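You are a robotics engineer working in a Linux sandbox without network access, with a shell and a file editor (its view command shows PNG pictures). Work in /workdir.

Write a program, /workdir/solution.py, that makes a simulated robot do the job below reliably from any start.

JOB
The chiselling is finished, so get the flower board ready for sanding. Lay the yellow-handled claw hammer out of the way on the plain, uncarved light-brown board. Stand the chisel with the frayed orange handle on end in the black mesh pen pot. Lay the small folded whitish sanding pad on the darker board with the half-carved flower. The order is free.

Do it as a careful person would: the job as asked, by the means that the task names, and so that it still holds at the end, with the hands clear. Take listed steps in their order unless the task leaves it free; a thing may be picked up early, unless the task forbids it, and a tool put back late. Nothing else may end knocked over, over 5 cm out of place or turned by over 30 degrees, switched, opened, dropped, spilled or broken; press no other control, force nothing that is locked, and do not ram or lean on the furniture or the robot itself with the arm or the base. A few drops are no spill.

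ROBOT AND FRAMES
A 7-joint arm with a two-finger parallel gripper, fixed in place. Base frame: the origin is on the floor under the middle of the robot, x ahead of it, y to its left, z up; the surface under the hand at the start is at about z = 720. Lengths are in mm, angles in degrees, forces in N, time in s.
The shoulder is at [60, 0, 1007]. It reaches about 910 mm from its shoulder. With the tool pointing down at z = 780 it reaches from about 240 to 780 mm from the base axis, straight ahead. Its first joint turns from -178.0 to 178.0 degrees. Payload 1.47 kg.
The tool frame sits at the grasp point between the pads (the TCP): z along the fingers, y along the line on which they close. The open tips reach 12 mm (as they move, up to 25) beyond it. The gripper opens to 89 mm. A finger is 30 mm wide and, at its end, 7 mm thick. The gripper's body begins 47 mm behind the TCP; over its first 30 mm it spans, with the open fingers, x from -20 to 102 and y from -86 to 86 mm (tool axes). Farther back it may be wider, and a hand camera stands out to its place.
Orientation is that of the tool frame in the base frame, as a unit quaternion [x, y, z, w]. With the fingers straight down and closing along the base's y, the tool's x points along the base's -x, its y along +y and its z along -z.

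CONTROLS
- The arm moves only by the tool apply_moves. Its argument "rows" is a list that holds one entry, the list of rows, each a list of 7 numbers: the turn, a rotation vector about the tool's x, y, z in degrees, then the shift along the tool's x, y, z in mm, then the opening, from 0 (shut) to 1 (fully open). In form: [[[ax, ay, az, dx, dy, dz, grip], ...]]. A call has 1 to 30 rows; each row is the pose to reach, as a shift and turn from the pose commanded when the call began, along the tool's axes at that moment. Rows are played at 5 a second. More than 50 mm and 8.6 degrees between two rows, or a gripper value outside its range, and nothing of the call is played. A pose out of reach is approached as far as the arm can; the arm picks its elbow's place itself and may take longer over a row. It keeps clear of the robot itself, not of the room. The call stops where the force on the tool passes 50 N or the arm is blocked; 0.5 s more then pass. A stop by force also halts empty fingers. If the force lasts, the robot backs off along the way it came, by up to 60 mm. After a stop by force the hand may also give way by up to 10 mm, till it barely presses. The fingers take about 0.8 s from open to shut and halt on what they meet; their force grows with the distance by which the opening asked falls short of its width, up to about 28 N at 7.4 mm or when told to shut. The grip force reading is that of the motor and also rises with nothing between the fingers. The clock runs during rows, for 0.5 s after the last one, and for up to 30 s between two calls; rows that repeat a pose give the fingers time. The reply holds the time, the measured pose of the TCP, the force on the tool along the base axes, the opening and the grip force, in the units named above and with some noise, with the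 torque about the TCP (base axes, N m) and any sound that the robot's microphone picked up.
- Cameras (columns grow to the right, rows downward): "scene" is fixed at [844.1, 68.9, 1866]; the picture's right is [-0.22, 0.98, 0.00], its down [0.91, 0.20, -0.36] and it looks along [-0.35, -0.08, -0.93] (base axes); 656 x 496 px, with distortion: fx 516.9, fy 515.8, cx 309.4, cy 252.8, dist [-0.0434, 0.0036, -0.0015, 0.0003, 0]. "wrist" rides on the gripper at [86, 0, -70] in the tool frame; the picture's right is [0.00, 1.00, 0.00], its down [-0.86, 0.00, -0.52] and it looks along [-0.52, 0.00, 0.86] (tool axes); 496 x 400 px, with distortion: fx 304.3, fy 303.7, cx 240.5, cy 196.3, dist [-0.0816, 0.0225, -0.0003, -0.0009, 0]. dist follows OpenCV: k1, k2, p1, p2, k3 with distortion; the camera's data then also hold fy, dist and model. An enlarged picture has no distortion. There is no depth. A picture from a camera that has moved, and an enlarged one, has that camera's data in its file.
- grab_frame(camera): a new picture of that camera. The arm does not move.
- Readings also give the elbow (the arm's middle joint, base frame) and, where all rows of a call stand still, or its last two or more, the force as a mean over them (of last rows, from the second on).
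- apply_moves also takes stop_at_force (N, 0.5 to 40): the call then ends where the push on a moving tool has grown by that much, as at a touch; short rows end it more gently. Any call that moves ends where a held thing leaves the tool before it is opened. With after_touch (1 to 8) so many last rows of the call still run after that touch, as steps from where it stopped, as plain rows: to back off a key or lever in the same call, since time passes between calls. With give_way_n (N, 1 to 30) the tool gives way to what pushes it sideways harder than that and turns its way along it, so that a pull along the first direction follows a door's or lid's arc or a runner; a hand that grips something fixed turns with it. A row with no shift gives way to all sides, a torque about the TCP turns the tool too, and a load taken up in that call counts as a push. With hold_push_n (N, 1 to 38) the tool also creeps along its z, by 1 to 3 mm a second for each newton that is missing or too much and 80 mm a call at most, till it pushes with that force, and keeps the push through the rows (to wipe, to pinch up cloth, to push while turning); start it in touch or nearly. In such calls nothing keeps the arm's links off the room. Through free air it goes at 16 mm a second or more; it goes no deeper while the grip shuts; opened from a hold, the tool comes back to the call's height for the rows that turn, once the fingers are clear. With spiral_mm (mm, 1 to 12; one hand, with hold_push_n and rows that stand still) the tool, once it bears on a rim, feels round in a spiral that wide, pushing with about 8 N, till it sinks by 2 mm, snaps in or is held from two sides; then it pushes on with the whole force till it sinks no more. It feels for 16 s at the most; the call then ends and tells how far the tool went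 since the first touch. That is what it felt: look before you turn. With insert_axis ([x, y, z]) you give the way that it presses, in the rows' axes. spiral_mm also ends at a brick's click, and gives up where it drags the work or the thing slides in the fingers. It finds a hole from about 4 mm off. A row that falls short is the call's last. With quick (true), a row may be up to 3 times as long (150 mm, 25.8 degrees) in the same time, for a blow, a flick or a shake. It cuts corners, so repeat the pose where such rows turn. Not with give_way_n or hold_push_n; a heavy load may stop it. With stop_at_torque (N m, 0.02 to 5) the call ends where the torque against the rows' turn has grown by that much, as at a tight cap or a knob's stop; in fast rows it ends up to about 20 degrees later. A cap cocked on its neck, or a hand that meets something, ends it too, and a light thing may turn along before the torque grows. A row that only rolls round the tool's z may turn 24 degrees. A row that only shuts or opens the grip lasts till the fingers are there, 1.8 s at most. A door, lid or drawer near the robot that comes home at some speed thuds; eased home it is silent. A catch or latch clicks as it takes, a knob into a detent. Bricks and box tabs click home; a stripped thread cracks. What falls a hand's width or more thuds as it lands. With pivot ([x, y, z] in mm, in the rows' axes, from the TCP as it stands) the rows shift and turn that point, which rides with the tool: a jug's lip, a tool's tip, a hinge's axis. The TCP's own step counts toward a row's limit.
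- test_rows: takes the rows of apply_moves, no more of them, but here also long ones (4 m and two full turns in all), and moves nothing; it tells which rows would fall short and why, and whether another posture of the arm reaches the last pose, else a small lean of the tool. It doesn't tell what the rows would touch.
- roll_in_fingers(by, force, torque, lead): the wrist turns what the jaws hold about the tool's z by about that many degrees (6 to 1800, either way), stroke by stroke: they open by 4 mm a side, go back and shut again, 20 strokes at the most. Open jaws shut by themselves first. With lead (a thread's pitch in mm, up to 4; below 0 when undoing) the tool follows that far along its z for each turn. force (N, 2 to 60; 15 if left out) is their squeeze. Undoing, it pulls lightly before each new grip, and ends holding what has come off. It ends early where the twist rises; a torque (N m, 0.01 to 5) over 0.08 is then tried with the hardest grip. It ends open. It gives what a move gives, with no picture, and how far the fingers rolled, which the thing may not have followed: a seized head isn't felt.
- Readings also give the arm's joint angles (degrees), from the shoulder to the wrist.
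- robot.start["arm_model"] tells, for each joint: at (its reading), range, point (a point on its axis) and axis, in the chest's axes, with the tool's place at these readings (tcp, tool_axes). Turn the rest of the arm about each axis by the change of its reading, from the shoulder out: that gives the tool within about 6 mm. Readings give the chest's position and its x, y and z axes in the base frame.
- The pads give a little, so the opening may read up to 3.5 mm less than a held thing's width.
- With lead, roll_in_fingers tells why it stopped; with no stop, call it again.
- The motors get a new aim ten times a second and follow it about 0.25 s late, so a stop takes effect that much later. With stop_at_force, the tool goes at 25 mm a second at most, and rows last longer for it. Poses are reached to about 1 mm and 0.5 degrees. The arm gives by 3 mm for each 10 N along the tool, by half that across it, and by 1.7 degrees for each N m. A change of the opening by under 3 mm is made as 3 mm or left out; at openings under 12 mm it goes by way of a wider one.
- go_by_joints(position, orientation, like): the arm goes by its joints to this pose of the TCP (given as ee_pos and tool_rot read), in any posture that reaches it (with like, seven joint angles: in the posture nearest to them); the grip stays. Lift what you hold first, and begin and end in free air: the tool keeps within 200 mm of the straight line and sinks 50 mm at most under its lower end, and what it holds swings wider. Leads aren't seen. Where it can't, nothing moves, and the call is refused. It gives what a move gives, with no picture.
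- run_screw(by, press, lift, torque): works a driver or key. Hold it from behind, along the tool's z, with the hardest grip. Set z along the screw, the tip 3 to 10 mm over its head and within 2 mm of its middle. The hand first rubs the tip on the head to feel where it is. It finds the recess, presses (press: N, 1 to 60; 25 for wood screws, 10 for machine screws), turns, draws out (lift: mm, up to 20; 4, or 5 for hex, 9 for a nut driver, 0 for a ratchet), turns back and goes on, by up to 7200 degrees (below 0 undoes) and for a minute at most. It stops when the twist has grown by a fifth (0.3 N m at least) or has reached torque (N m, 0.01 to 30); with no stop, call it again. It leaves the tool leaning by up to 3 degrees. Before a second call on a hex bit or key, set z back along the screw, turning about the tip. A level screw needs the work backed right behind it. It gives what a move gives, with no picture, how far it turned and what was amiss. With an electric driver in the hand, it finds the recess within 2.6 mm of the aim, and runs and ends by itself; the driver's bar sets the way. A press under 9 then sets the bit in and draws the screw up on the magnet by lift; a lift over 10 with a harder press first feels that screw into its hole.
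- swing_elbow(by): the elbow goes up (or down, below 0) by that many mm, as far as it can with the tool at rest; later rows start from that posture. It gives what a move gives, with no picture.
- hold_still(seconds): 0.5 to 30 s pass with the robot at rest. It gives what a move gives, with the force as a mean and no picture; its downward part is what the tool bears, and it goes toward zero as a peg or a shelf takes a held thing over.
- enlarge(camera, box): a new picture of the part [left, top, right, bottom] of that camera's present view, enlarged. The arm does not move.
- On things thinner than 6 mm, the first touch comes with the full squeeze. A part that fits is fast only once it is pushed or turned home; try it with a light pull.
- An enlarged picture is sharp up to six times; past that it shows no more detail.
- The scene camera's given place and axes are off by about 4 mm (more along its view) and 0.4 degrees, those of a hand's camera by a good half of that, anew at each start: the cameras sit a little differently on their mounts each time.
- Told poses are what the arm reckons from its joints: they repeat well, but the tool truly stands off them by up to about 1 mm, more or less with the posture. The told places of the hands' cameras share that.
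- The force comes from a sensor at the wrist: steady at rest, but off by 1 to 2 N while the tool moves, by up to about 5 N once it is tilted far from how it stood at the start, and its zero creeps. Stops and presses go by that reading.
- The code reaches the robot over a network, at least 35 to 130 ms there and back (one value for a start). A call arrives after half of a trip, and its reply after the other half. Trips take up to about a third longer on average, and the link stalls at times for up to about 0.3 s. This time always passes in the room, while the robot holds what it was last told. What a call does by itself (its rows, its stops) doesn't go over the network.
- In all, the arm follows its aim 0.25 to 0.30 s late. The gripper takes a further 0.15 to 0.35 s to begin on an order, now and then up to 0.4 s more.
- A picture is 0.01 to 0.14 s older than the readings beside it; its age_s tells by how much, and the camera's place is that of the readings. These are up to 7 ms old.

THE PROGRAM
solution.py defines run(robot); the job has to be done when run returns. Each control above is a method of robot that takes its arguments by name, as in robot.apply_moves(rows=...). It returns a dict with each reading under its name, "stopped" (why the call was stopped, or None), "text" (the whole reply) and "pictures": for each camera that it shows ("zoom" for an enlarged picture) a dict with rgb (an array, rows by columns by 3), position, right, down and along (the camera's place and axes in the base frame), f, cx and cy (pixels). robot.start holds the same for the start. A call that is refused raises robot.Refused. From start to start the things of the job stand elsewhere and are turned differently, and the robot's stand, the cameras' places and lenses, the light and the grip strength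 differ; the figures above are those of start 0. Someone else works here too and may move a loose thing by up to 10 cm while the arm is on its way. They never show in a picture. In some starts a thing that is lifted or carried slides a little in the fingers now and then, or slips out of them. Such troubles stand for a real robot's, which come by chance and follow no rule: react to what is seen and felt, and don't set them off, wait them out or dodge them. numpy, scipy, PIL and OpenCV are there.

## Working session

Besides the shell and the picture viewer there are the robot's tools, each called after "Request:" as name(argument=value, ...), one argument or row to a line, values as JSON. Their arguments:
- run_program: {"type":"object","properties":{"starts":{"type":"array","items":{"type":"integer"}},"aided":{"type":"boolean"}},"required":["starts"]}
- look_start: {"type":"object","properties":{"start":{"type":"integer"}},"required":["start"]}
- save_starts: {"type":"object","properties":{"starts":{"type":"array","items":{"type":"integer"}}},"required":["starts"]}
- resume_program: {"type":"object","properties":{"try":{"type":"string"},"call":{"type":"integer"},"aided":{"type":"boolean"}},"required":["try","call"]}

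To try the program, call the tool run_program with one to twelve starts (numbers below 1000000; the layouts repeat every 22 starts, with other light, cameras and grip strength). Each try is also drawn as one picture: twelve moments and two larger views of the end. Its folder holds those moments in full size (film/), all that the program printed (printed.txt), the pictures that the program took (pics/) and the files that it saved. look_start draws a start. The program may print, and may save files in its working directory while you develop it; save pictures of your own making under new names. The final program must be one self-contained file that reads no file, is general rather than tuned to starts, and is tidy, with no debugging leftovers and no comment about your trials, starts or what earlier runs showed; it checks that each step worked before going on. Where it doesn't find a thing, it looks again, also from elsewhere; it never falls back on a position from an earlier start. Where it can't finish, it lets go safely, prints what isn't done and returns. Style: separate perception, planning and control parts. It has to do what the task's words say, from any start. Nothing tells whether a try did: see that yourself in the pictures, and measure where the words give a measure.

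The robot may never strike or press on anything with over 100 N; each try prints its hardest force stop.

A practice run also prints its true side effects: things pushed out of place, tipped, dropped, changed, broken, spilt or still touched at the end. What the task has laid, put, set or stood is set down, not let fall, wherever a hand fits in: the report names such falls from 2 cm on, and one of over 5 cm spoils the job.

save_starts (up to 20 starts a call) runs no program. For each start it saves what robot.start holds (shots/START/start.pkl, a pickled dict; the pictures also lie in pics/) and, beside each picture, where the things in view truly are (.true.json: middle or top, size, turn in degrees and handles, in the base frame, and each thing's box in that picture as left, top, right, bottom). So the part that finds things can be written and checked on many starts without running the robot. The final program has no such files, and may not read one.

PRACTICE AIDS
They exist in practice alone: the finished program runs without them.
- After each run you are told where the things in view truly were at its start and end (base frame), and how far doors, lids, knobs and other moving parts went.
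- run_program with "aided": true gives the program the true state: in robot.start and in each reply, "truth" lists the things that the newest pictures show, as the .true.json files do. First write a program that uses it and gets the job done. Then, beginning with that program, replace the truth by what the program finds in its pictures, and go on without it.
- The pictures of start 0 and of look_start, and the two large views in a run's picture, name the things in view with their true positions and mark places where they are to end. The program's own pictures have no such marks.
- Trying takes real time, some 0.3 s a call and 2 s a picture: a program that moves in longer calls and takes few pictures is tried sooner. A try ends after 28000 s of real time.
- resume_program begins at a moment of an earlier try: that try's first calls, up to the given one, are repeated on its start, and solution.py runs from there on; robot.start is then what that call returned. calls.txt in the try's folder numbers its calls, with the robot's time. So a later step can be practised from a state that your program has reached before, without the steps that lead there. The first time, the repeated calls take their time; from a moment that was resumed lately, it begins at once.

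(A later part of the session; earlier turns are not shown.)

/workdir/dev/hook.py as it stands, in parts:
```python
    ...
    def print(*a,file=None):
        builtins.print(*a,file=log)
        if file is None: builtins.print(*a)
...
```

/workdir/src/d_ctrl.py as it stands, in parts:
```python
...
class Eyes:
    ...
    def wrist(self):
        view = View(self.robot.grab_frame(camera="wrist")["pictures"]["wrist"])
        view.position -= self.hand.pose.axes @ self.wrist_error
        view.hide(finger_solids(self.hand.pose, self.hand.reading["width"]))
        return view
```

Request:
run_program(
  starts=[301,302,303,304,305,306,307,308,309,310,311,312],
  aided=false,
)

```text
start 301: the program ran to its end; ended at 287 s after 133 calls; force stops 0; side effects: none; picture: runs/036_start301/film.png
truly, at the start (base frame, mm): claw hammer middle [499.0, 557.0, 734.0], turned 147.0 degrees; practice blank middle [266.0, 669.0, 729.0], turned -135.0 degrees; flat chisel with the frayed handle middle [673.0, 213.0, 734.0], turned 145.0 degrees; pen pot middle [153.0, 361.0, 769.0], turned 46.0 degrees; folded sanding pad middle [606.0, 296.0, 724.0]; half-carved flower board middle [429.0, 201.0, 729.0], turned 130.0 degrees
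truly, at the end (base frame, mm): claw hammer middle [274.0, 685.0, 751.0], turned 135.0 degrees; practice blank middle [266.0, 669.0, 729.0], turned -135.0 degrees; flat chisel with the frayed handle middle [119.0, 368.0, 830.0], turned -12.0 degrees; pen pot middle [146.0, 363.0, 769.0], turned 45.0 degrees; folded sanding pad middle [419.0, 208.0, 743.0]; half-carved flower board middle [429.0, 201.0, 729.0], turned 130.0 degrees
pad: it slipped out of the fingers
pad: it slipped out of the fingers
done

start 302: the program ran to its end; ended at 156 s after 71 calls; force stops 0; side effects: none; picture: runs/036_start302/film.png
truly, at the start (base frame, mm): claw hammer middle [499.0, 628.0, 734.0], turned 147.0 degrees; practice blank middle [266.0, 740.0, 729.0], turned -135.0 degrees; flat chisel with the frayed handle middle [673.0, 283.0, 734.0], turned 145.0 degrees; pen pot middle [166.0, 537.0, 769.0], turned -1.0 degrees; folded sanding pad middle [606.0, 367.0, 724.0]; half-carved flower board middle [463.0, 305.0, 729.0], turned 135.0 degrees; wrapped sweet middle [508.0, 511.0, 726.0], turned -175.0 degrees; pink table cover middle [542.0, 294.0, 699.0], its own corners [[1005.0, 364.0, 595.0], [529.0, 840.0, 720.0], [98.0, 392.0, 595.0], [562.0, -118.0, 559.0]], 76% lying open
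truly, at the end (base frame, mm): claw hammer middle [275.0, 756.0, 751.0], turned 135.0 degrees; practice blank middle [266.0, 740.0, 729.0], turned -135.0 degrees; flat chisel with the frayed handle middle [133.0, 545.0, 830.0], turned -20.0 degrees; pen pot middle [159.0, 537.0, 769.0], turned -4.0 degrees; folded sanding pad middle [455.0, 313.0, 742.0]; half-carved flower board middle [463.0, 305.0, 729.0], turned 135.0 degrees
done

start 303: the program ran to its end; ended at 143 s after 71 calls; force stops 0; side effects: none; picture: runs/036_start303/film.png
truly, at the start (base frame, mm): claw hammer middle [697.0, 41.0, 734.0], turned 102.0 degrees; practice blank middle [627.0, 228.0, 729.0], turned 1.0 degrees; flat chisel with the frayed handle middle [576.0, -325.0, 734.0], turned 100.0 degrees; pen pot middle [327.0, 116.0, 769.0], turned -120.0 degrees; folded sanding pad middle [588.0, -219.0, 724.0]; half-carved flower board middle [443.0, -161.0, 729.0], turned 90.0 degrees; wood chip middle [420.0, 395.0, 721.0], turned -161.0 degrees; wood chip middle [310.0, 405.0, 721.0], turned -105.0 degrees
truly, at the end (base frame, mm): claw hammer middle [644.0, 237.0, 752.0], turned 92.0 degrees; practice blank middle [627.0, 228.0, 729.0], turned 1.0 degrees; flat chisel with the frayed handle middle [315.0, 150.0, 830.0], turned -75.0 degrees; pen pot middle [324.0, 125.0, 769.0], turned -119.0 degrees; folded sanding pad middle [439.0, -154.0, 742.0]; half-carved flower board middle [443.0, -161.0, 729.0], turned 90.0 degrees
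done

start 304: the program ran to its end; ended at 161 s after 71 calls; force stops 0; side effects: none; picture: runs/036_start304/film.png
truly, at the start (base frame, mm): claw hammer middle [534.0, 592.0, 734.0], turned 147.0 degrees; practice blank middle [291.0, 653.0, 729.0], turned -128.0 degrees; flat chisel with the frayed handle middle [709.0, 250.0, 734.0], turned 146.0 degrees; pen pot middle [171.0, 438.0, 769.0], turned -21.0 degrees; folded sanding pad middle [642.0, 332.0, 724.0]; half-carved flower board middle [449.0, 204.0, 729.0], turned 124.0 degrees; wrapped sweet middle [544.0, 476.0, 726.0], turned -175.0 degrees
truly, at the end (base frame, mm): claw hammer middle [297.0, 667.0, 752.0], turned 142.0 degrees; practice blank middle [291.0, 653.0, 729.0], turned -128.0 degrees; flat chisel with the frayed handle middle [137.0, 445.0, 830.0], turned -26.0 degrees; pen pot middle [163.0, 439.0, 769.0], turned -21.0 degrees; folded sanding pad middle [441.0, 212.0, 742.0]; half-carved flower board middle [449.0, 204.0, 729.0], turned 124.0 degrees
done

start 305: the program ran to its end; ended at 157 s after 71 calls; force stops 0; side effects: none; picture: runs/036_start305/film.png
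truly, at the start (base frame, mm): claw hammer middle [499.0, 557.0, 734.0], turned 147.0 degrees; practice blank middle [266.0, 669.0, 729.0], turned -135.0 degrees; flat chisel with the frayed handle middle [673.0, 213.0, 734.0], turned 145.0 degrees; pen pot middle [182.0, 435.0, 769.0], turned 112.0 degrees; folded sanding pad middle [606.0, 296.0, 724.0]; half-carved flower board middle [347.0, 209.0, 729.0], turned 121.0 degrees
truly, at the end (base frame, mm): claw hammer middle [269.0, 684.0, 751.0], turned 135.0 degrees; practice blank middle [266.0, 669.0, 729.0], turned -135.0 degrees; flat chisel with the frayed handle middle [148.0, 443.0, 830.0], turned -18.0 degrees; pen pot middle [174.0, 437.0, 769.0], turned 110.0 degrees; folded sanding pad middle [335.0, 214.0, 742.0]; half-carved flower board middle [347.0, 209.0, 729.0], turned 121.0 degrees
done

start 306: the program ran to its end; ended at 158 s after 72 calls; force stops 0; side effects: none; picture: runs/036_start306/film.png
truly, at the start (base frame, mm): claw hammer middle [534.0, 592.0, 734.0], turned 147.0 degrees; practice blank middle [269.0, 634.0, 729.0], turned 39.0 degrees; flat chisel with the frayed handle middle [709.0, 249.0, 734.0], turned 145.0 degrees; pen pot middle [172.0, 411.0, 769.0], turned -68.0 degrees; folded sanding pad middle [642.0, 332.0, 724.0]; half-carved flower board middle [432.0, 267.0, 729.0], turned 128.0 degrees; wrapped sweet middle [544.0, 476.0, 726.0], turned -175.0 degrees
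truly, at the end (base frame, mm): claw hammer middle [276.0, 653.0, 751.0], turned 130.0 degrees; practice blank middle [270.0, 634.0, 729.0], turned 40.0 degrees; flat chisel with the frayed handle middle [137.0, 423.0, 830.0], turned -28.0 degrees; pen pot middle [162.0, 414.0, 769.0], turned -67.0 degrees; folded sanding pad middle [425.0, 275.0, 742.0]; half-carved flower board middle [432.0, 267.0, 729.0], turned 128.0 degrees
done

start 307: the program ran to its end; ended at 194 s after 93 calls; force stops 0; side effects: none; picture: runs/036_start307/film.png
truly, at the start (base frame, mm): claw hammer middle [499.0, 557.0, 734.0], turned 147.0 degrees; practice blank middle [175.0, 551.0, 729.0], turned -130.0 degrees; flat chisel with the frayed handle middle [674.0, 215.0, 734.0], turned 146.0 degrees; pen pot middle [171.0, 332.0, 769.0], turned -32.0 degrees; folded sanding pad middle [606.0, 296.0, 724.0]; half-carved flower board middle [416.0, 192.0, 729.0], turned -51.0 degrees
truly, at the end (base frame, mm): claw hammer middle [177.0, 571.0, 752.0], turned 140.0 degrees; practice blank middle [175.0, 551.0, 729.0], turned -130.0 degrees; flat chisel with the frayed handle middle [137.0, 347.0, 829.0], turned -29.0 degrees; pen pot middle [162.0, 335.0, 769.0], turned -31.0 degrees; folded sanding pad middle [404.0, 206.0, 742.0]; half-carved flower board middle [416.0, 192.0, 729.0], turned -51.0 degrees
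hammer: it slipped out of the fingers
done

start 308: the program ran to its end; ended at 150 s after 72 calls; force stops 0; side effects: none; picture: runs/036_start308/film.png
truly, at the start (base frame, mm): claw hammer middle [697.0, -9.0, 734.0], turned 102.0 degrees; practice blank middle [611.0, 235.0, 729.0], turned -180.0 degrees; flat chisel with the frayed handle middle [576.0, -375.0, 734.0], turned 100.0 degrees; pen pot middle [327.0, 280.0, 769.0], turned 133.0 degrees; folded sanding pad middle [588.0, -269.0, 724.0]; half-carved flower board middle [375.0, -57.0, 729.0], turned -91.0 degrees
truly, at the end (base frame, mm): claw hammer middle [628.0, 242.0, 751.0], turned 90.0 degrees; practice blank middle [611.0, 235.0, 729.0], turned -180.0 degrees; flat chisel with the frayed handle middle [302.0, 305.0, 829.0], turned -51.0 degrees; pen pot middle [321.0, 285.0, 769.0], turned 135.0 degrees; folded sanding pad middle [378.0, -38.0, 742.0]; half-carved flower board middle [375.0, -57.0, 729.0], turned -91.0 degrees
done

start 309: the program ran to its end; ended at 150 s after 71 calls; force stops 0; side effects: none; picture: runs/036_start309/film.png
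truly, at the start (base frame, mm): claw hammer middle [499.0, 557.0, 734.0], turned 147.0 degrees; practice blank middle [315.0, 717.0, 729.0], turned -137.0 degrees; flat chisel with the frayed handle middle [673.0, 213.0, 734.0], turned 145.0 degrees; pen pot middle [187.0, 366.0, 769.0], turned -68.0 degrees; folded sanding pad middle [606.0, 296.0, 724.0]; half-carved flower board middle [452.0, 174.0, 729.0], turned 146.0 degrees; wood chip middle [-32.0, 541.0, 721.0], turned -60.0 degrees; wood chip middle [53.0, 612.0, 721.0], turned -116.0 degrees
truly, at the end (base frame, mm): claw hammer middle [321.0, 736.0, 751.0], turned 132.0 degrees; practice blank middle [315.0, 717.0, 729.0], turned -137.0 degrees; flat chisel with the frayed handle middle [154.0, 378.0, 830.0], turned -22.0 degrees; pen pot middle [179.0, 369.0, 769.0], turned -67.0 degrees; folded sanding pad middle [440.0, 184.0, 742.0]; half-carved flower board middle [452.0, 174.0, 729.0], turned 146.0 degrees
done

start 310: the program ran to its end; ended at 152 s after 71 calls; force stops 0; side effects: none; picture: runs/036_start310/film.png
truly, at the start (base frame, mm): claw hammer middle [570.0, 557.0, 734.0], turned 147.0 degrees; practice blank middle [337.0, 669.0, 729.0], turned -135.0 degrees; flat chisel with the frayed handle middle [744.0, 213.0, 734.0], turned 145.0 degrees; pen pot middle [351.0, 390.0, 769.0], turned -134.0 degrees; folded sanding pad middle [677.0, 296.0, 724.0]; half-carved flower board middle [518.0, 117.0, 729.0], turned -48.0 degrees; wrapped sweet middle [579.0, 441.0, 726.0], turned -175.0 degrees
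truly, at the end (base frame, mm): claw hammer middle [347.0, 682.0, 751.0], turned 134.0 degrees; practice blank middle [337.0, 669.0, 729.0], turned -135.0 degrees; flat chisel with the frayed handle middle [326.0, 413.0, 830.0], turned -38.0 degrees; pen pot middle [346.0, 394.0, 769.0], turned -132.0 degrees; folded sanding pad middle [509.0, 129.0, 742.0]; half-carved flower board middle [518.0, 117.0, 729.0], turned -48.0 degrees
done

start 311: the program ran to its end; ended at 255 s after 117 calls; force stops 0; side effects: none; picture: runs/036_start311/film.png
truly, at the start (base frame, mm): claw hammer middle [499.0, 628.0, 734.0], turned 147.0 degrees; practice blank middle [266.0, 740.0, 729.0], turned -135.0 degrees; flat chisel with the frayed handle middle [673.0, 283.0, 734.0], turned 145.0 degrees; pen pot middle [195.0, 444.0, 769.0], turned 20.0 degrees; folded sanding pad middle [606.0, 367.0, 724.0]; half-carved flower board middle [463.0, 305.0, 729.0], turned 135.0 degrees
truly, at the end (base frame, mm): claw hammer middle [273.0, 758.0, 751.0], turned 135.0 degrees; practice blank middle [266.0, 740.0, 729.0], turned -135.0 degrees; flat chisel with the frayed handle middle [161.0, 456.0, 829.0], turned -16.0 degrees; pen pot middle [186.0, 447.0, 769.0], turned 18.0 degrees; folded sanding pad middle [457.0, 313.0, 742.0]; half-carved flower board middle [462.0, 306.0, 729.0], turned 135.0 degrees
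chisel: it slipped out of the fingers
chisel: it slipped out of the fingers
chisel: it slipped out of the fingers
done

start 312: the program ran to its end; ended at 154 s after 72 calls; force stops 0; side effects: none; picture: runs/036_start312/film.png
truly, at the start (base frame, mm): claw hammer middle [499.0, 557.0, 734.0], turned 147.0 degrees; practice blank middle [299.0, 687.0, 729.0], turned -131.0 degrees; flat chisel with the frayed handle middle [673.0, 213.0, 734.0], turned 145.0 degrees; pen pot middle [110.0, 377.0, 769.0], turned -12.0 degrees; folded sanding pad middle [606.0, 296.0, 724.0]; half-carved flower board middle [399.0, 213.0, 729.0], turned -35.0 degrees; pink table cover middle [542.0, 224.0, 699.0], its own corners [[1005.0, 293.0, 595.0], [529.0, 769.0, 720.0], [98.0, 321.0, 595.0], [564.0, -189.0, 559.0]], 76% lying open; wrapped sweet middle [508.0, 441.0, 726.0], turned -175.0 degrees
truly, at the end (base frame, mm): claw hammer middle [305.0, 704.0, 751.0], turned 139.0 degrees; practice blank middle [299.0, 687.0, 729.0], turned -131.0 degrees; flat chisel with the frayed handle middle [76.0, 387.0, 830.0], turned -20.0 degrees; pen pot middle [101.0, 379.0, 769.0], turned -12.0 degrees; folded sanding pad middle [385.0, 224.0, 742.0]; half-carved flower board middle [399.0, 213.0, 729.0], turned -35.0 degrees
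done
```

View /workdir/runs/036_start311/film.png

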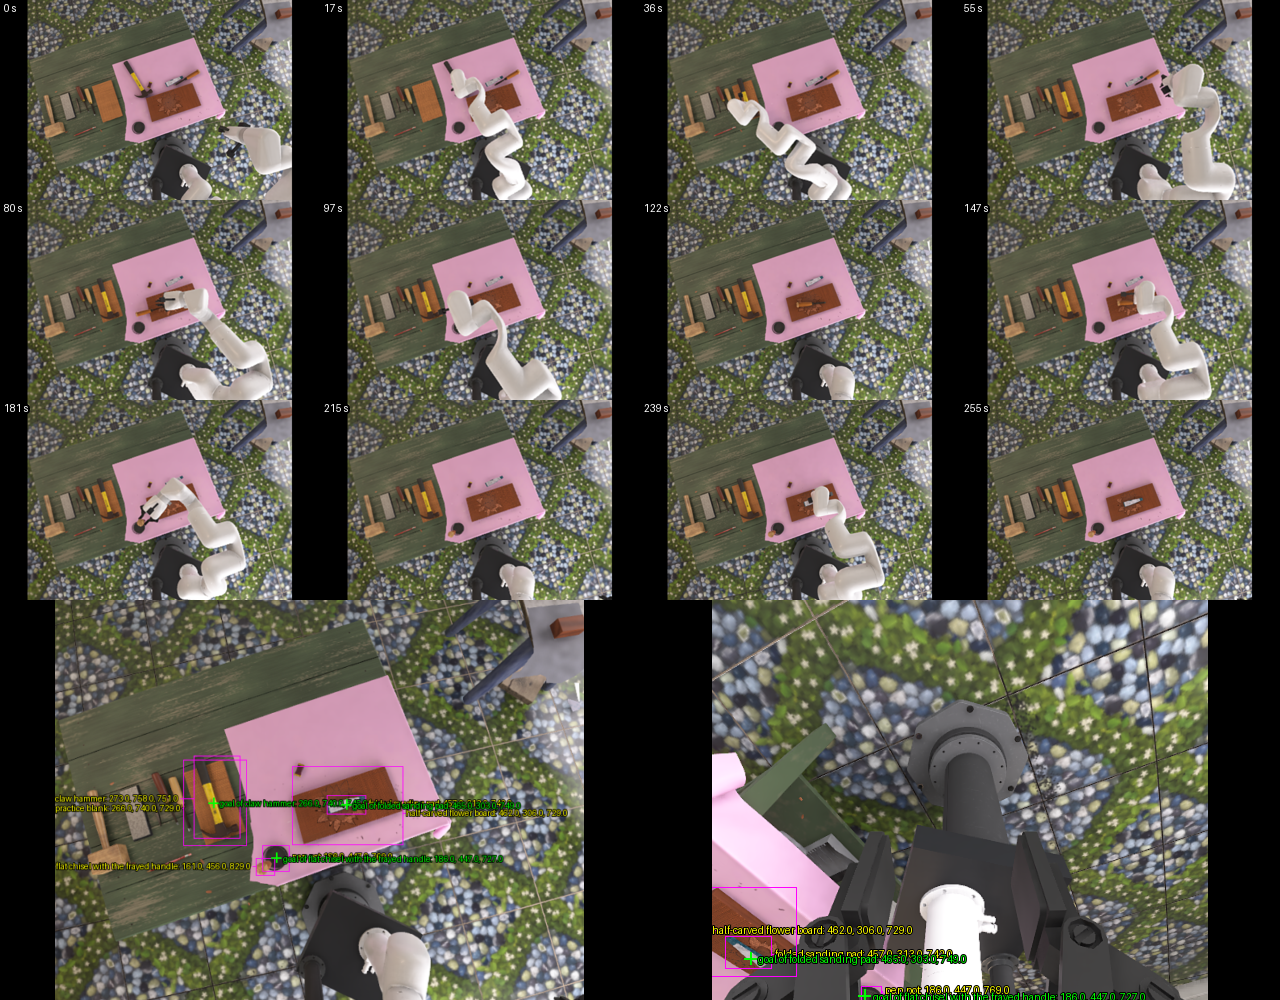

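View /workdir/runs/036_start301/film.png

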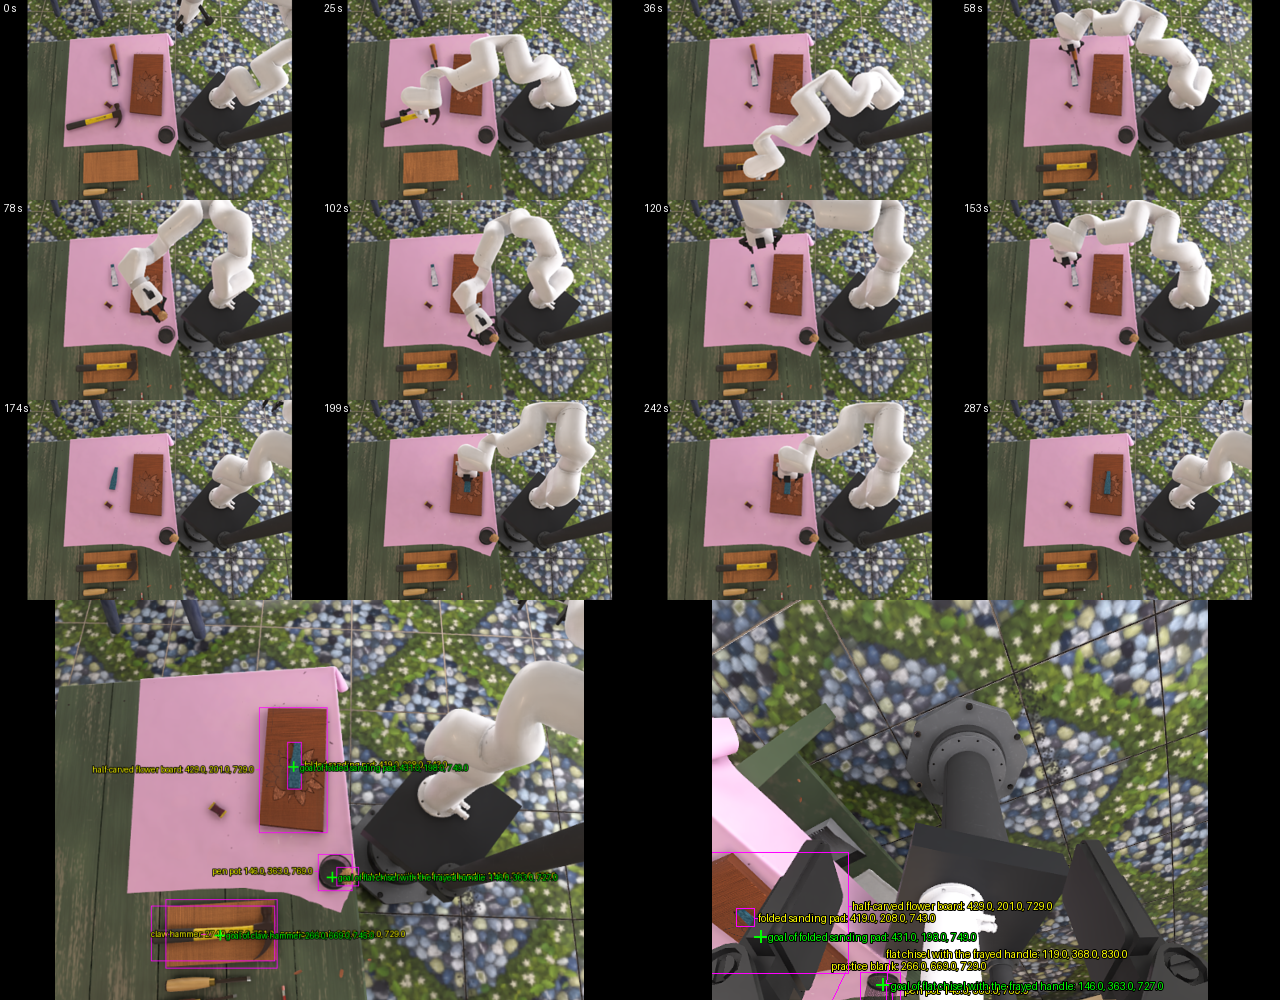

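View /workdir/runs/036_start307/film.png

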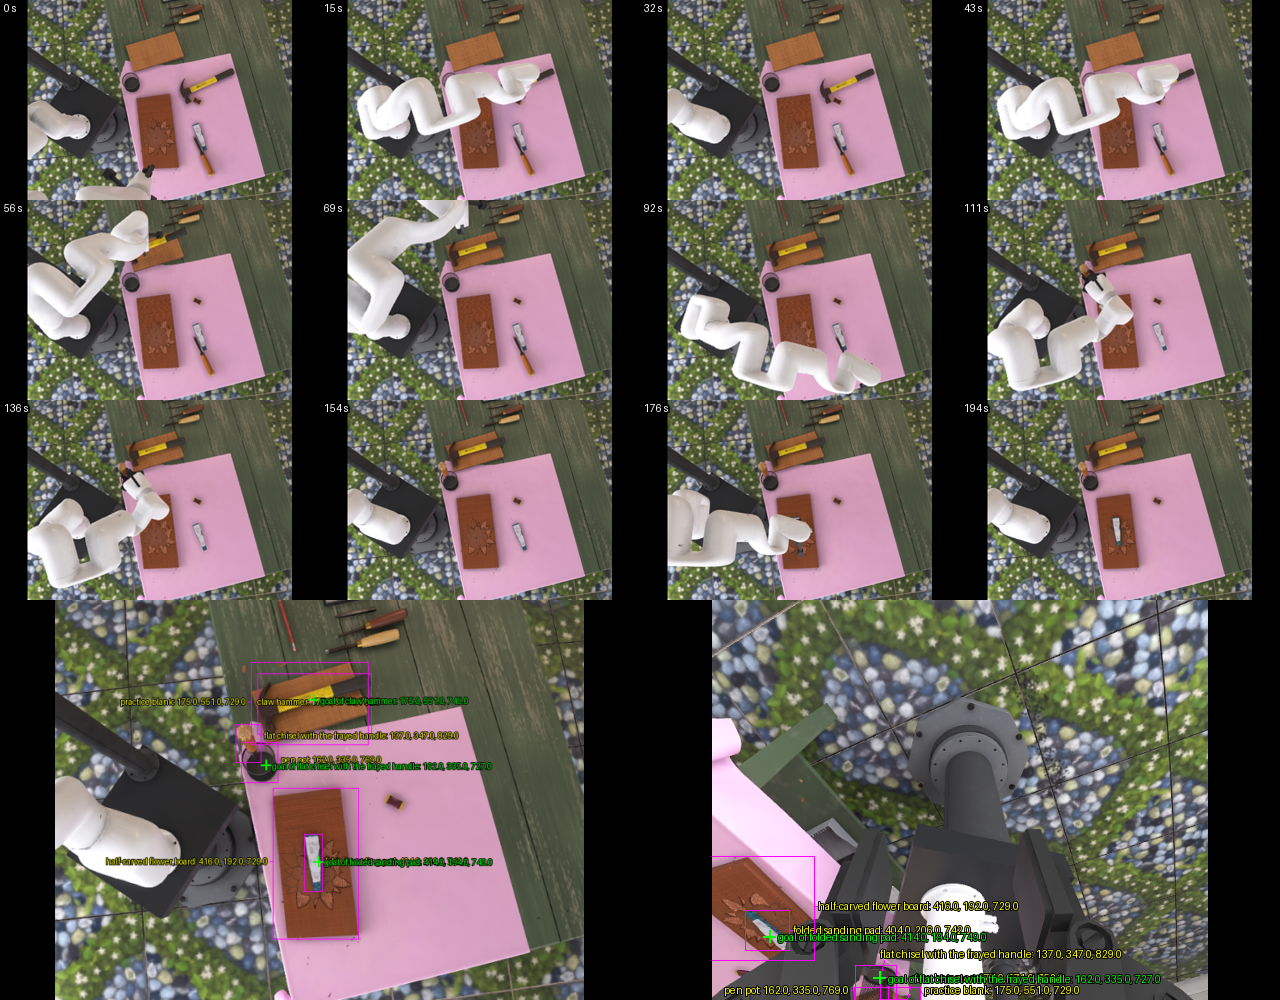

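```bash
cd /workdir; ls runs/036_start311; cat runs/036_start311/calls.txt | cut -c1-200 | sed -n 20,100p
```

```text
calls.txt
film
film.png
pics
printed.txt
solution.py
20 47.8 s go_by_joints
21 47.9 s grab_frame
22 55.1 s go_by_joints
23 58.5 s apply_moves
24 58.6 s grab_frame
25 60.2 s apply_moves
26 60.3 s grab_frame
27 61.6 s apply_moves
28 64.6 s apply_moves
29 66.4 s apply_moves
30 68.7 s apply_moves
31 75.1 s apply_moves
32 79.2 s apply_moves
33 80.4 s apply_moves
34 82.8 s apply_moves
35 84.2 s apply_moves
36 87.6 s go_by_joints
37 87.7 s grab_frame
38 96.8 s go_by_joints
39 99.8 s apply_moves
40 99.8 s grab_frame
41 101.3 s apply_moves
42 101.5 s grab_frame
43 102.7 s apply_moves
44 105.8 s apply_moves
45 107.6 s apply_moves
46 109.8 s apply_moves
47 112.8 s apply_moves
48 114.2 s apply_moves
49 116.7 s apply_moves
50 118.7 s apply_moves
51 121.9 s go_by_joints
52 122.0 s grab_frame
53 129.6 s go_by_joints
54 131.9 s apply_moves
55 132.1 s grab_frame
56 133.7 s apply_moves
57 133.8 s grab_frame
58 135.1 s apply_moves
59 138.1 s apply_moves
60 139.9 s apply_moves
61 142.2 s apply_moves
62 143.6 s apply_moves
63 144.8 s apply_moves
64 147.2 s apply_moves
65 149.3 s apply_moves
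66 152.4 s go_by_joints
67 152.5 s grab_frame
68 160.7 s go_by_joints
69 163.7 s apply_moves
70 163.8 s grab_frame
71 165.5 s apply_moves
72 165.6 s grab_frame
73 166.8 s apply_moves
74 169.8 s apply_moves
75 171.7 s apply_moves
76 173.9 s apply_moves
77 175.5 s apply_moves
78 178.3 s apply_moves
79 178.4 s grab_frame
80 181.4 s apply_moves
81 183.1 s apply_moves
82 187.7 s apply_moves
83 187.8 s grab_frame
84 189.4 s apply_moves
85 192.4 s apply_moves
86 193.4 s apply_moves
87 196.1 s apply_moves
88 197.6 s apply_moves
89 199.8 s apply_moves
90 202.6 s apply_moves
91 204.2 s apply_moves
92 208.5 s apply_moves
93 208.6 s grab_frame
94 211.8 s apply_moves
95 215.2 s go_by_joints
96 215.3 s grab_frame
97 222.7 s go_by_joints
98 225.3 s apply_moves
99 225.4 s grab_frame
100 227.6 s apply_moves
```

```bash
cd /workdir && sed -n 82,135p runs/036_start301/calls.txt | tr '\n' ';'; echo; ls runs/036_start301/pics | grep png | tr '\n' ' '; python3 - <<'E'
from PIL import Image
import glob
fs=sorted(glob.glob('runs/036_start301/pics/*wrist.png'))[-8:]
print(fs)
W,H=496,400
im=Image.new('RGB',(W*4,H*2))
for i,f in enumerate(fs):
    im.paste(Image.open(f).convert('RGB').resize((W,H)),((i%4)*W,(i//4)*H))
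im.save('dev/o.png')
E
```

```text
82 185.1 s apply_moves;83 185.4 s grab_frame;84 186.7 s apply_moves;85 189.7 s apply_moves;86 191.6 s apply_moves;87 194.6 s apply_moves;88 194.7 s grab_frame;89 198.9 s apply_moves;90 199.0 s grab_frame;91 200.0 s apply_moves;92 204.5 s apply_moves;93 206.1 s apply_moves;94 207.3 s apply_moves;95 207.4 s grab_frame;96 208.9 s apply_moves;97 210.9 s apply_moves;98 212.0 s hold_still;99 212.8 s apply_moves;100 214.2 s apply_moves;101 214.3 s grab_frame;102 215.5 s apply_moves;103 217.5 s apply_moves;104 218.6 s hold_still;105 219.4 s apply_moves;106 220.8 s apply_moves;107 220.9 s grab_frame;108 222.3 s apply_moves;109 224.3 s apply_moves;110 225.4 s hold_still;111 226.3 s apply_moves;112 227.7 s apply_moves;113 227.8 s grab_frame;114 229.2 s apply_moves;115 231.4 s apply_moves;116 242.0 s hold_still;117 242.8 s apply_moves;118 244.4 s apply_moves;119 244.5 s grab_frame;120 245.9 s apply_moves;121 248.9 s apply_moves;122 259.5 s hold_still;123 260.4 s apply_moves;124 262.6 s apply_moves;125 262.7 s grab_frame;126 264.1 s apply_moves;127 267.9 s apply_moves;128 278.5 s hold_still;129 279.3 s apply_moves;130 281.3 s apply_moves;131 283.5 s apply_moves;132 286.5 s go_by_joints;133 286.6 s grab_frame;
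000_scene.png 000_wrist.png 002_scene.png 006_wrist.png 008_wrist.png 015_scene.png 017_scene.png 026_scene.png 030_wrist.png 032_wrist.png 042_wrist.png 048_wrist.png 061_wrist.png 065_scene.png 069_wrist.png 071_wrist.png 082_scene.png 086_wrist.png 088_wrist.png 099_scene.png 103_wrist.png 105_wrist.png 111_scene.png 113_scene.png 118_wrist.png 125_wrist.png 131_wrist.png 138_wrist.png 145_wrist.png 152_wrist.png 161_scene.png ['runs/036_start301/pics/103_wrist.png', 'runs/036_start301/pics/105_wrist.png', 'runs/036_start301/pics/118_wrist.png', 'runs/036_start301/pics/125_wrist.png', 'runs/036_start301/pics/131_wrist.png', 'runs/036_start301/pics/138_wrist.png', 'runs/036_start301/pics/145_wrist.png', 'runs/036_start301/pics/152_wrist.png']
```

View /workdir/dev/o.png

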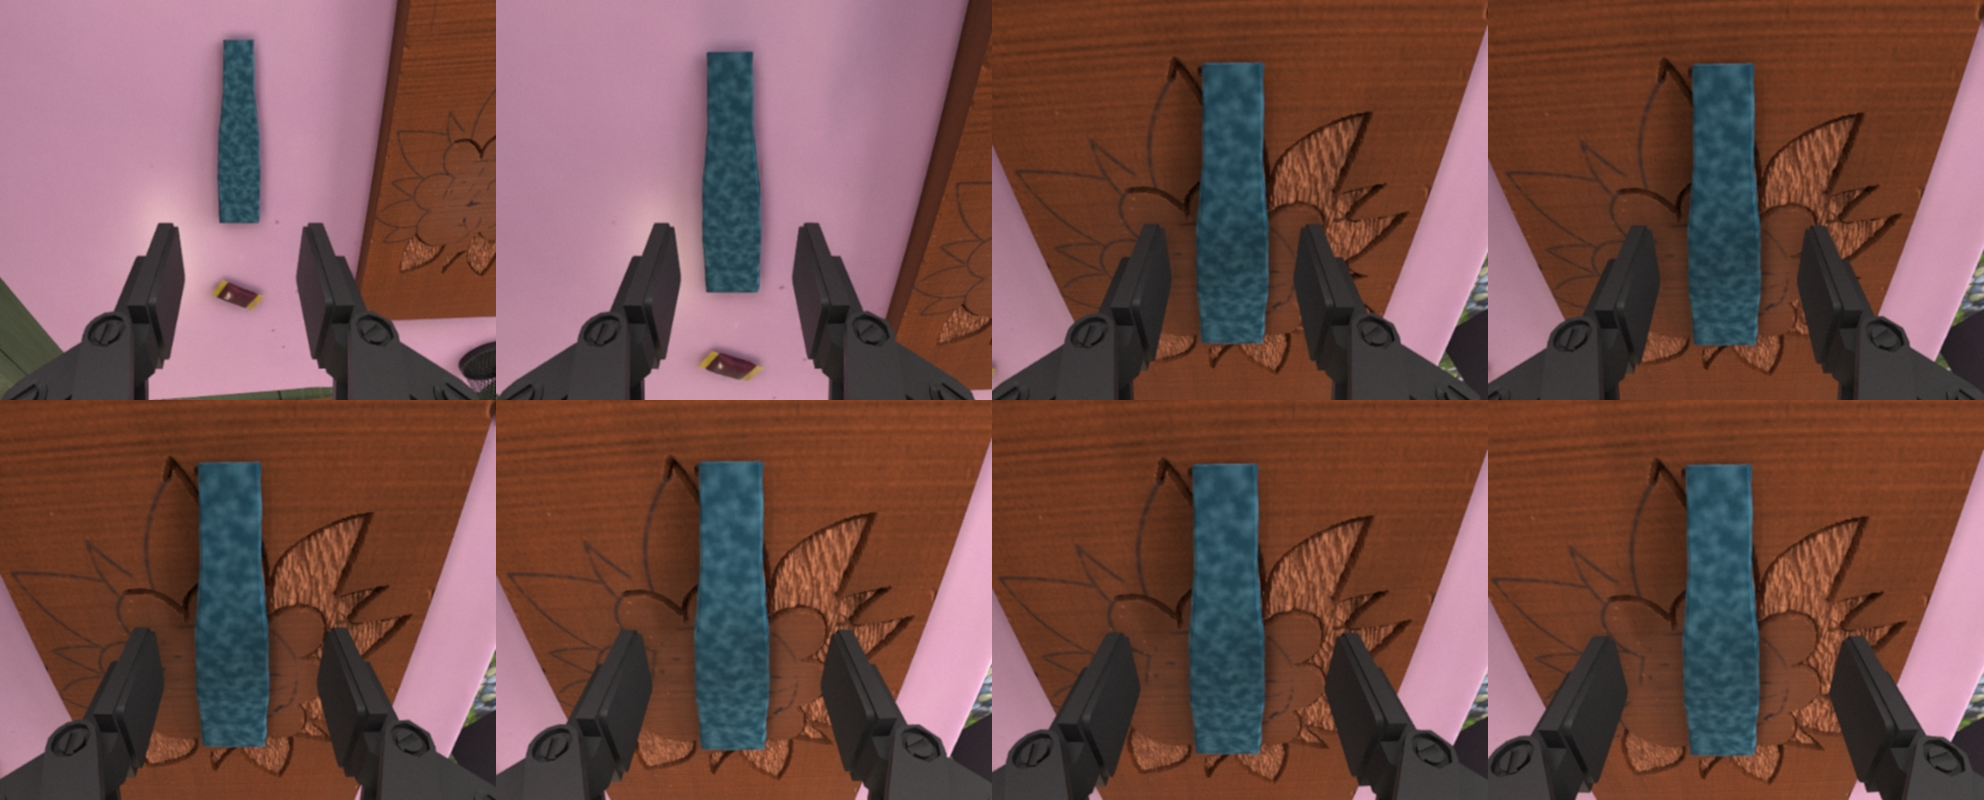

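```bash
cd /workdir && ls -t dev | head -40; grep -ln "0\.9" dev/*.py | head -20; cat dev/build.sh; cat dev/ed.py; ls runs | tr '\n' ' '
```

```text
o.png
plancheck2.py
plancheck.py
t20.py
hamgrips.py
src_v3
fault1.py
t19.py
movers.py
padgrips.py
hook.py
t17.py
t18.py
pad.sh
e6.py
src_v2
x3.py
xp.py
x2.py
e5.py
t16.py
t15.py
e4.py
t14.py
pot.pkl
potset.py
sh.py
t8.py
e3.py
t13.py
t12.py
held2.pkl
t11.py
ov.py
t10.py
e2.py
t9.py
e1.py
t7.py
t6.py
cd /workdir; cat src/a_head.py src/b_perc.py src/c_plan.py src/d_ctrl.py src/e_job.py > solution.py
[ "$1" = dev ] && cat dev/hook.py >> solution.py
python3 -c "import ast;ast.parse(open('/workdir/solution.py').read())"; wc -l solution.py
def sub(f,a,b):
    s=open(f).read(); assert s.count(a)==1,(f,a,s.count(a)); open(f,'w').write(s.replace(a,b))
def between(f,a,b,new):
    s=open(f).read(); i=s.index(a); j=s.index(b,i) if b else len(s); open(f,'w').write(s[:i]+new+s[j:])
A,P,C,D,J,H='src/a_head.py','src/b_perc.py','src/c_plan.py','src/d_ctrl.py','src/e_job.py','dev/hook.py'
003_start0 004_start0 005_start0 005_start1 005_start2 006_start18 007_start1 008_start1 009_start0 010_start0 011_start0 012_start0 012_start1 012_start2 013_start0 014_start0 015_start0 016_start0 017_start0 018_start0 018_start2 019_start0 020_start0 021_start0 022_start0 023_start0 024_start0 025_start3 025_start4 025_start5 025_start6 026_start51 026_start52 026_start53 026_start54 027_start55 027_start56 027_start57 027_start58 027_start59 027_start60 028_start51 029_start51 030_start51 031_start51 031_start56 031_start60 031_start61 032_start62 032_start63 032_start64 032_start65 032_start66 032_start67 032_start68 033_start64 033_start66 034_start101 034_start102 034_start103 034_start104 034_start105 034_start106 034_start107 034_start108 034_start109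 034_start110 034_start111 034_start112 035_start201 035_start202 035_start203 035_start204 035_start205 035_start206 035_start207 035_start208 035_start209 035_start210 035_start211 035_start212 036_start301 036_start302 036_start303 036_start304 036_start305 036_start306 036_start307 036_start308 036_start309 036_start310 036_start311 036_start312 
```

```bash
cd /workdir && cat dev/t19.py; echo ------; cat dev/t20.py; echo -----; cat dev/t18.py; echo ----; cat dev/hook.py; cat runs/036_start301/pics/118_wrist.json
```

```text
exec(open('dev/lib.py').read())
for run in sorted(glob.glob('runs/02[5-7]*')+glob.glob('runs/03[1-9]*')):
    fs=sorted(glob.glob(run+'/pics/*scene.png'))
    if len(fs)<2: continue
    a,b=[View(load(f)) for f in fs[:2]]; out=[]
    for n in SHAPES:
        q=find(b,n); p=q and find(a,n,q.point)
        out.append(f'{n[:6]} '+('-' if not p else f'{flat_distance(p.point,q.point):.0f}'))
    print(run,fs[0][-13:],out,flush=True)
------
exec(open('dev/ov.py').read().split("if __name__")[0])
import os
for run in sorted(os.listdir('runs')):
    if run<'025' or not os.path.exists(f'runs/{run}/log.txt') or run[:3] in('028','029','030'): continue
    out=[]
    for n,pic,pose,lines,err in wrist_pics(run):
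        if lines and any("shows_mesh" in l for l in lines):
            v=View(pic); v.hide(finger_solids(pose,29.5))
            points = np.array([box((-70, -76, -82, -88), side * np.array((13, 16, 19)), (20, 24, 28, 32)) for side in (1, -1)])
            out.append((n,np.median(np.nan_to_num(v.sample("mesh", pose.point + points @ pose.axes.T)), axis=1).round(3).tolist()))
    print(run,out,flush=True)
-----
exec(open('dev/lib.py').read())
import os
base=SHAPES['chisel']
def variants():
    yield 'dark',base
    yield 'steel',base._replace(probes=[p._replace(colour='steel') if p.colour=='dark' else p for p in base.probes])
L=[]
for run in sorted(os.listdir('runs')):
    if not os.path.exists(f'runs/{run}/truth.json') or run<'025': continue
    for f,t,n in pics(run):
        if 'flat' not in t or t['flat']['centre'][2]>760: continue
        pic=load(f); c=np.array(t['flat']['centre']); y=t['flat']['yaw']; p=c-44*unit(y); p[2]=TABLE
        if 'wrist' in f:
            d=p-np.array(pic['position']); 
            if np.hypot(*d[:2])>130 or -d[2]<125: continue
            if np.linalg.norm(np.array(pic['right'])-unit(y+90))>0.5 and np.linalg.norm(np.array(pic['right'])+unit(y+90))>0.5: continue
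        elif n>5: continue
        L.append((run,n,f,pic,p,y))
for run,n,f,pic,p,y in L:
    v=View(pic); out=f'{run} {n:3d} {f[-9:-4]}'
    for k,s in variants():
        SHAPES['chisel']=s._replace(threshold=0,yaws=y+np.arange(-18,19,6)); a=find(v,'chisel',p)
        SHAPES['chisel']=s._replace(threshold=0,yaws=y+180+np.arange(-18,19,6)); b=find(v,'chisel',p)
        if a and b: out+=f' | {k} {a.score:.2f} {b.score:.2f} {Spot(p,y).local(a.point)}'
    print(out,flush=True)
----


# ---- dev hook
_run=run
def run(robot):
    log=open('log.txt','w'); truth=[]
    import json, builtins, pickle
    np.set_printoptions(precision=1,suppress=True,legacy='1.25')
    last={}
    class Spy:
        def __getattr__(s,k):
            a=getattr(robot,k)
            if k in('start','Refused'): return a
            def f(**kw):
                r=a(**kw); s.n=getattr(s,'__dict__').get('n',0)+1
                if 'ee_pos' in r and k!='grab_frame':
                    p=Pose.of(r['ee_pos'],Rotation.from_quat(r['tool_rot']).as_matrix()); last['p']=p
                    print(s.n,k[:5],len(kw['rows'][0]) if 'rows' in kw else '',kw.get('stop_at_force',''),'t',r['time'],r['ee_pos'],'o %.0f %.0f %.0f'%(wrap(p.yaw),p.roll,p.tilt),'F',r['ft_force'],'T',r['torque'],'w',r['width'],r['grip_force'],'q',[round(v) for v in r['joint angles']],(r['stopped'] or '')[:70],[x for x in r if 'reach' in x or 'sound' in x or 'heard' in x] or '',file=log)
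                else:
                    print(s.n,k,kw,file=log)
                    if 'truth' in r:
                        truth.append((s.n,r['truth']))
                        print('      ',' '.join(f"{t['name'][:6]} {t['centre']} {t.get('yaw')} {t.get('tilt')};" for t in r['truth'] if t['name'][:4] in('claw','flat','fold','pen ','prac','half')),file=log)
                return r
            return f
    G=globals()
    def spy(name,show):
        fn=G[name]
        def g(*a,**k):
            r=fn(*a,**k); print('    ',name,show(a,r),file=log); return r
        G[name]=g
    spy('find',lambda a,f:(a[1],f and (f.point.round(1),round(f.yaw,1),round(f.score,2))))
    spy('held_chisel',lambda a,h:(np.array(a[2]),h and np.array(h)))
    spy('shows_standing_chisel',lambda a,r:r)
    spy('wrist_camera_error',lambda a,r:r)
    spy('has_moved',lambda a,r:(a[1],r))
    spy('shows_mesh',lambda a,r:r)
    def print(*a,file=None):
        builtins.print(*a,file=log)
        if file is None: builtins.print(*a)
    G['print']=print
    st={k:v for k,v in robot.start.items() if k!='pictures'}; st['pictures']={'wrist':{k:v for k,v in robot.start['pictures']['wrist'].items()}}
    pickle.dump(st,open('start.pkl','wb'))
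    try: _run(Spy())
    finally: log.close(); json.dump(truth,open('truth.json','w'))
{"position": [480.9, 125.6, 845.5], "right": [-0.7927, -0.6096, -0.0006], "down": [-0.5225, 0.6789, 0.5158], "along": [-0.3141, 0.4092, -0.8566], "f": 304.3, "cx": 240.5, "cy": 196.3, "fy": 303.7, "dist": [-0.0816, 0.0225, -0.0003, -0.0009, 0], "model": "radial", "age_s": 0.018}
```

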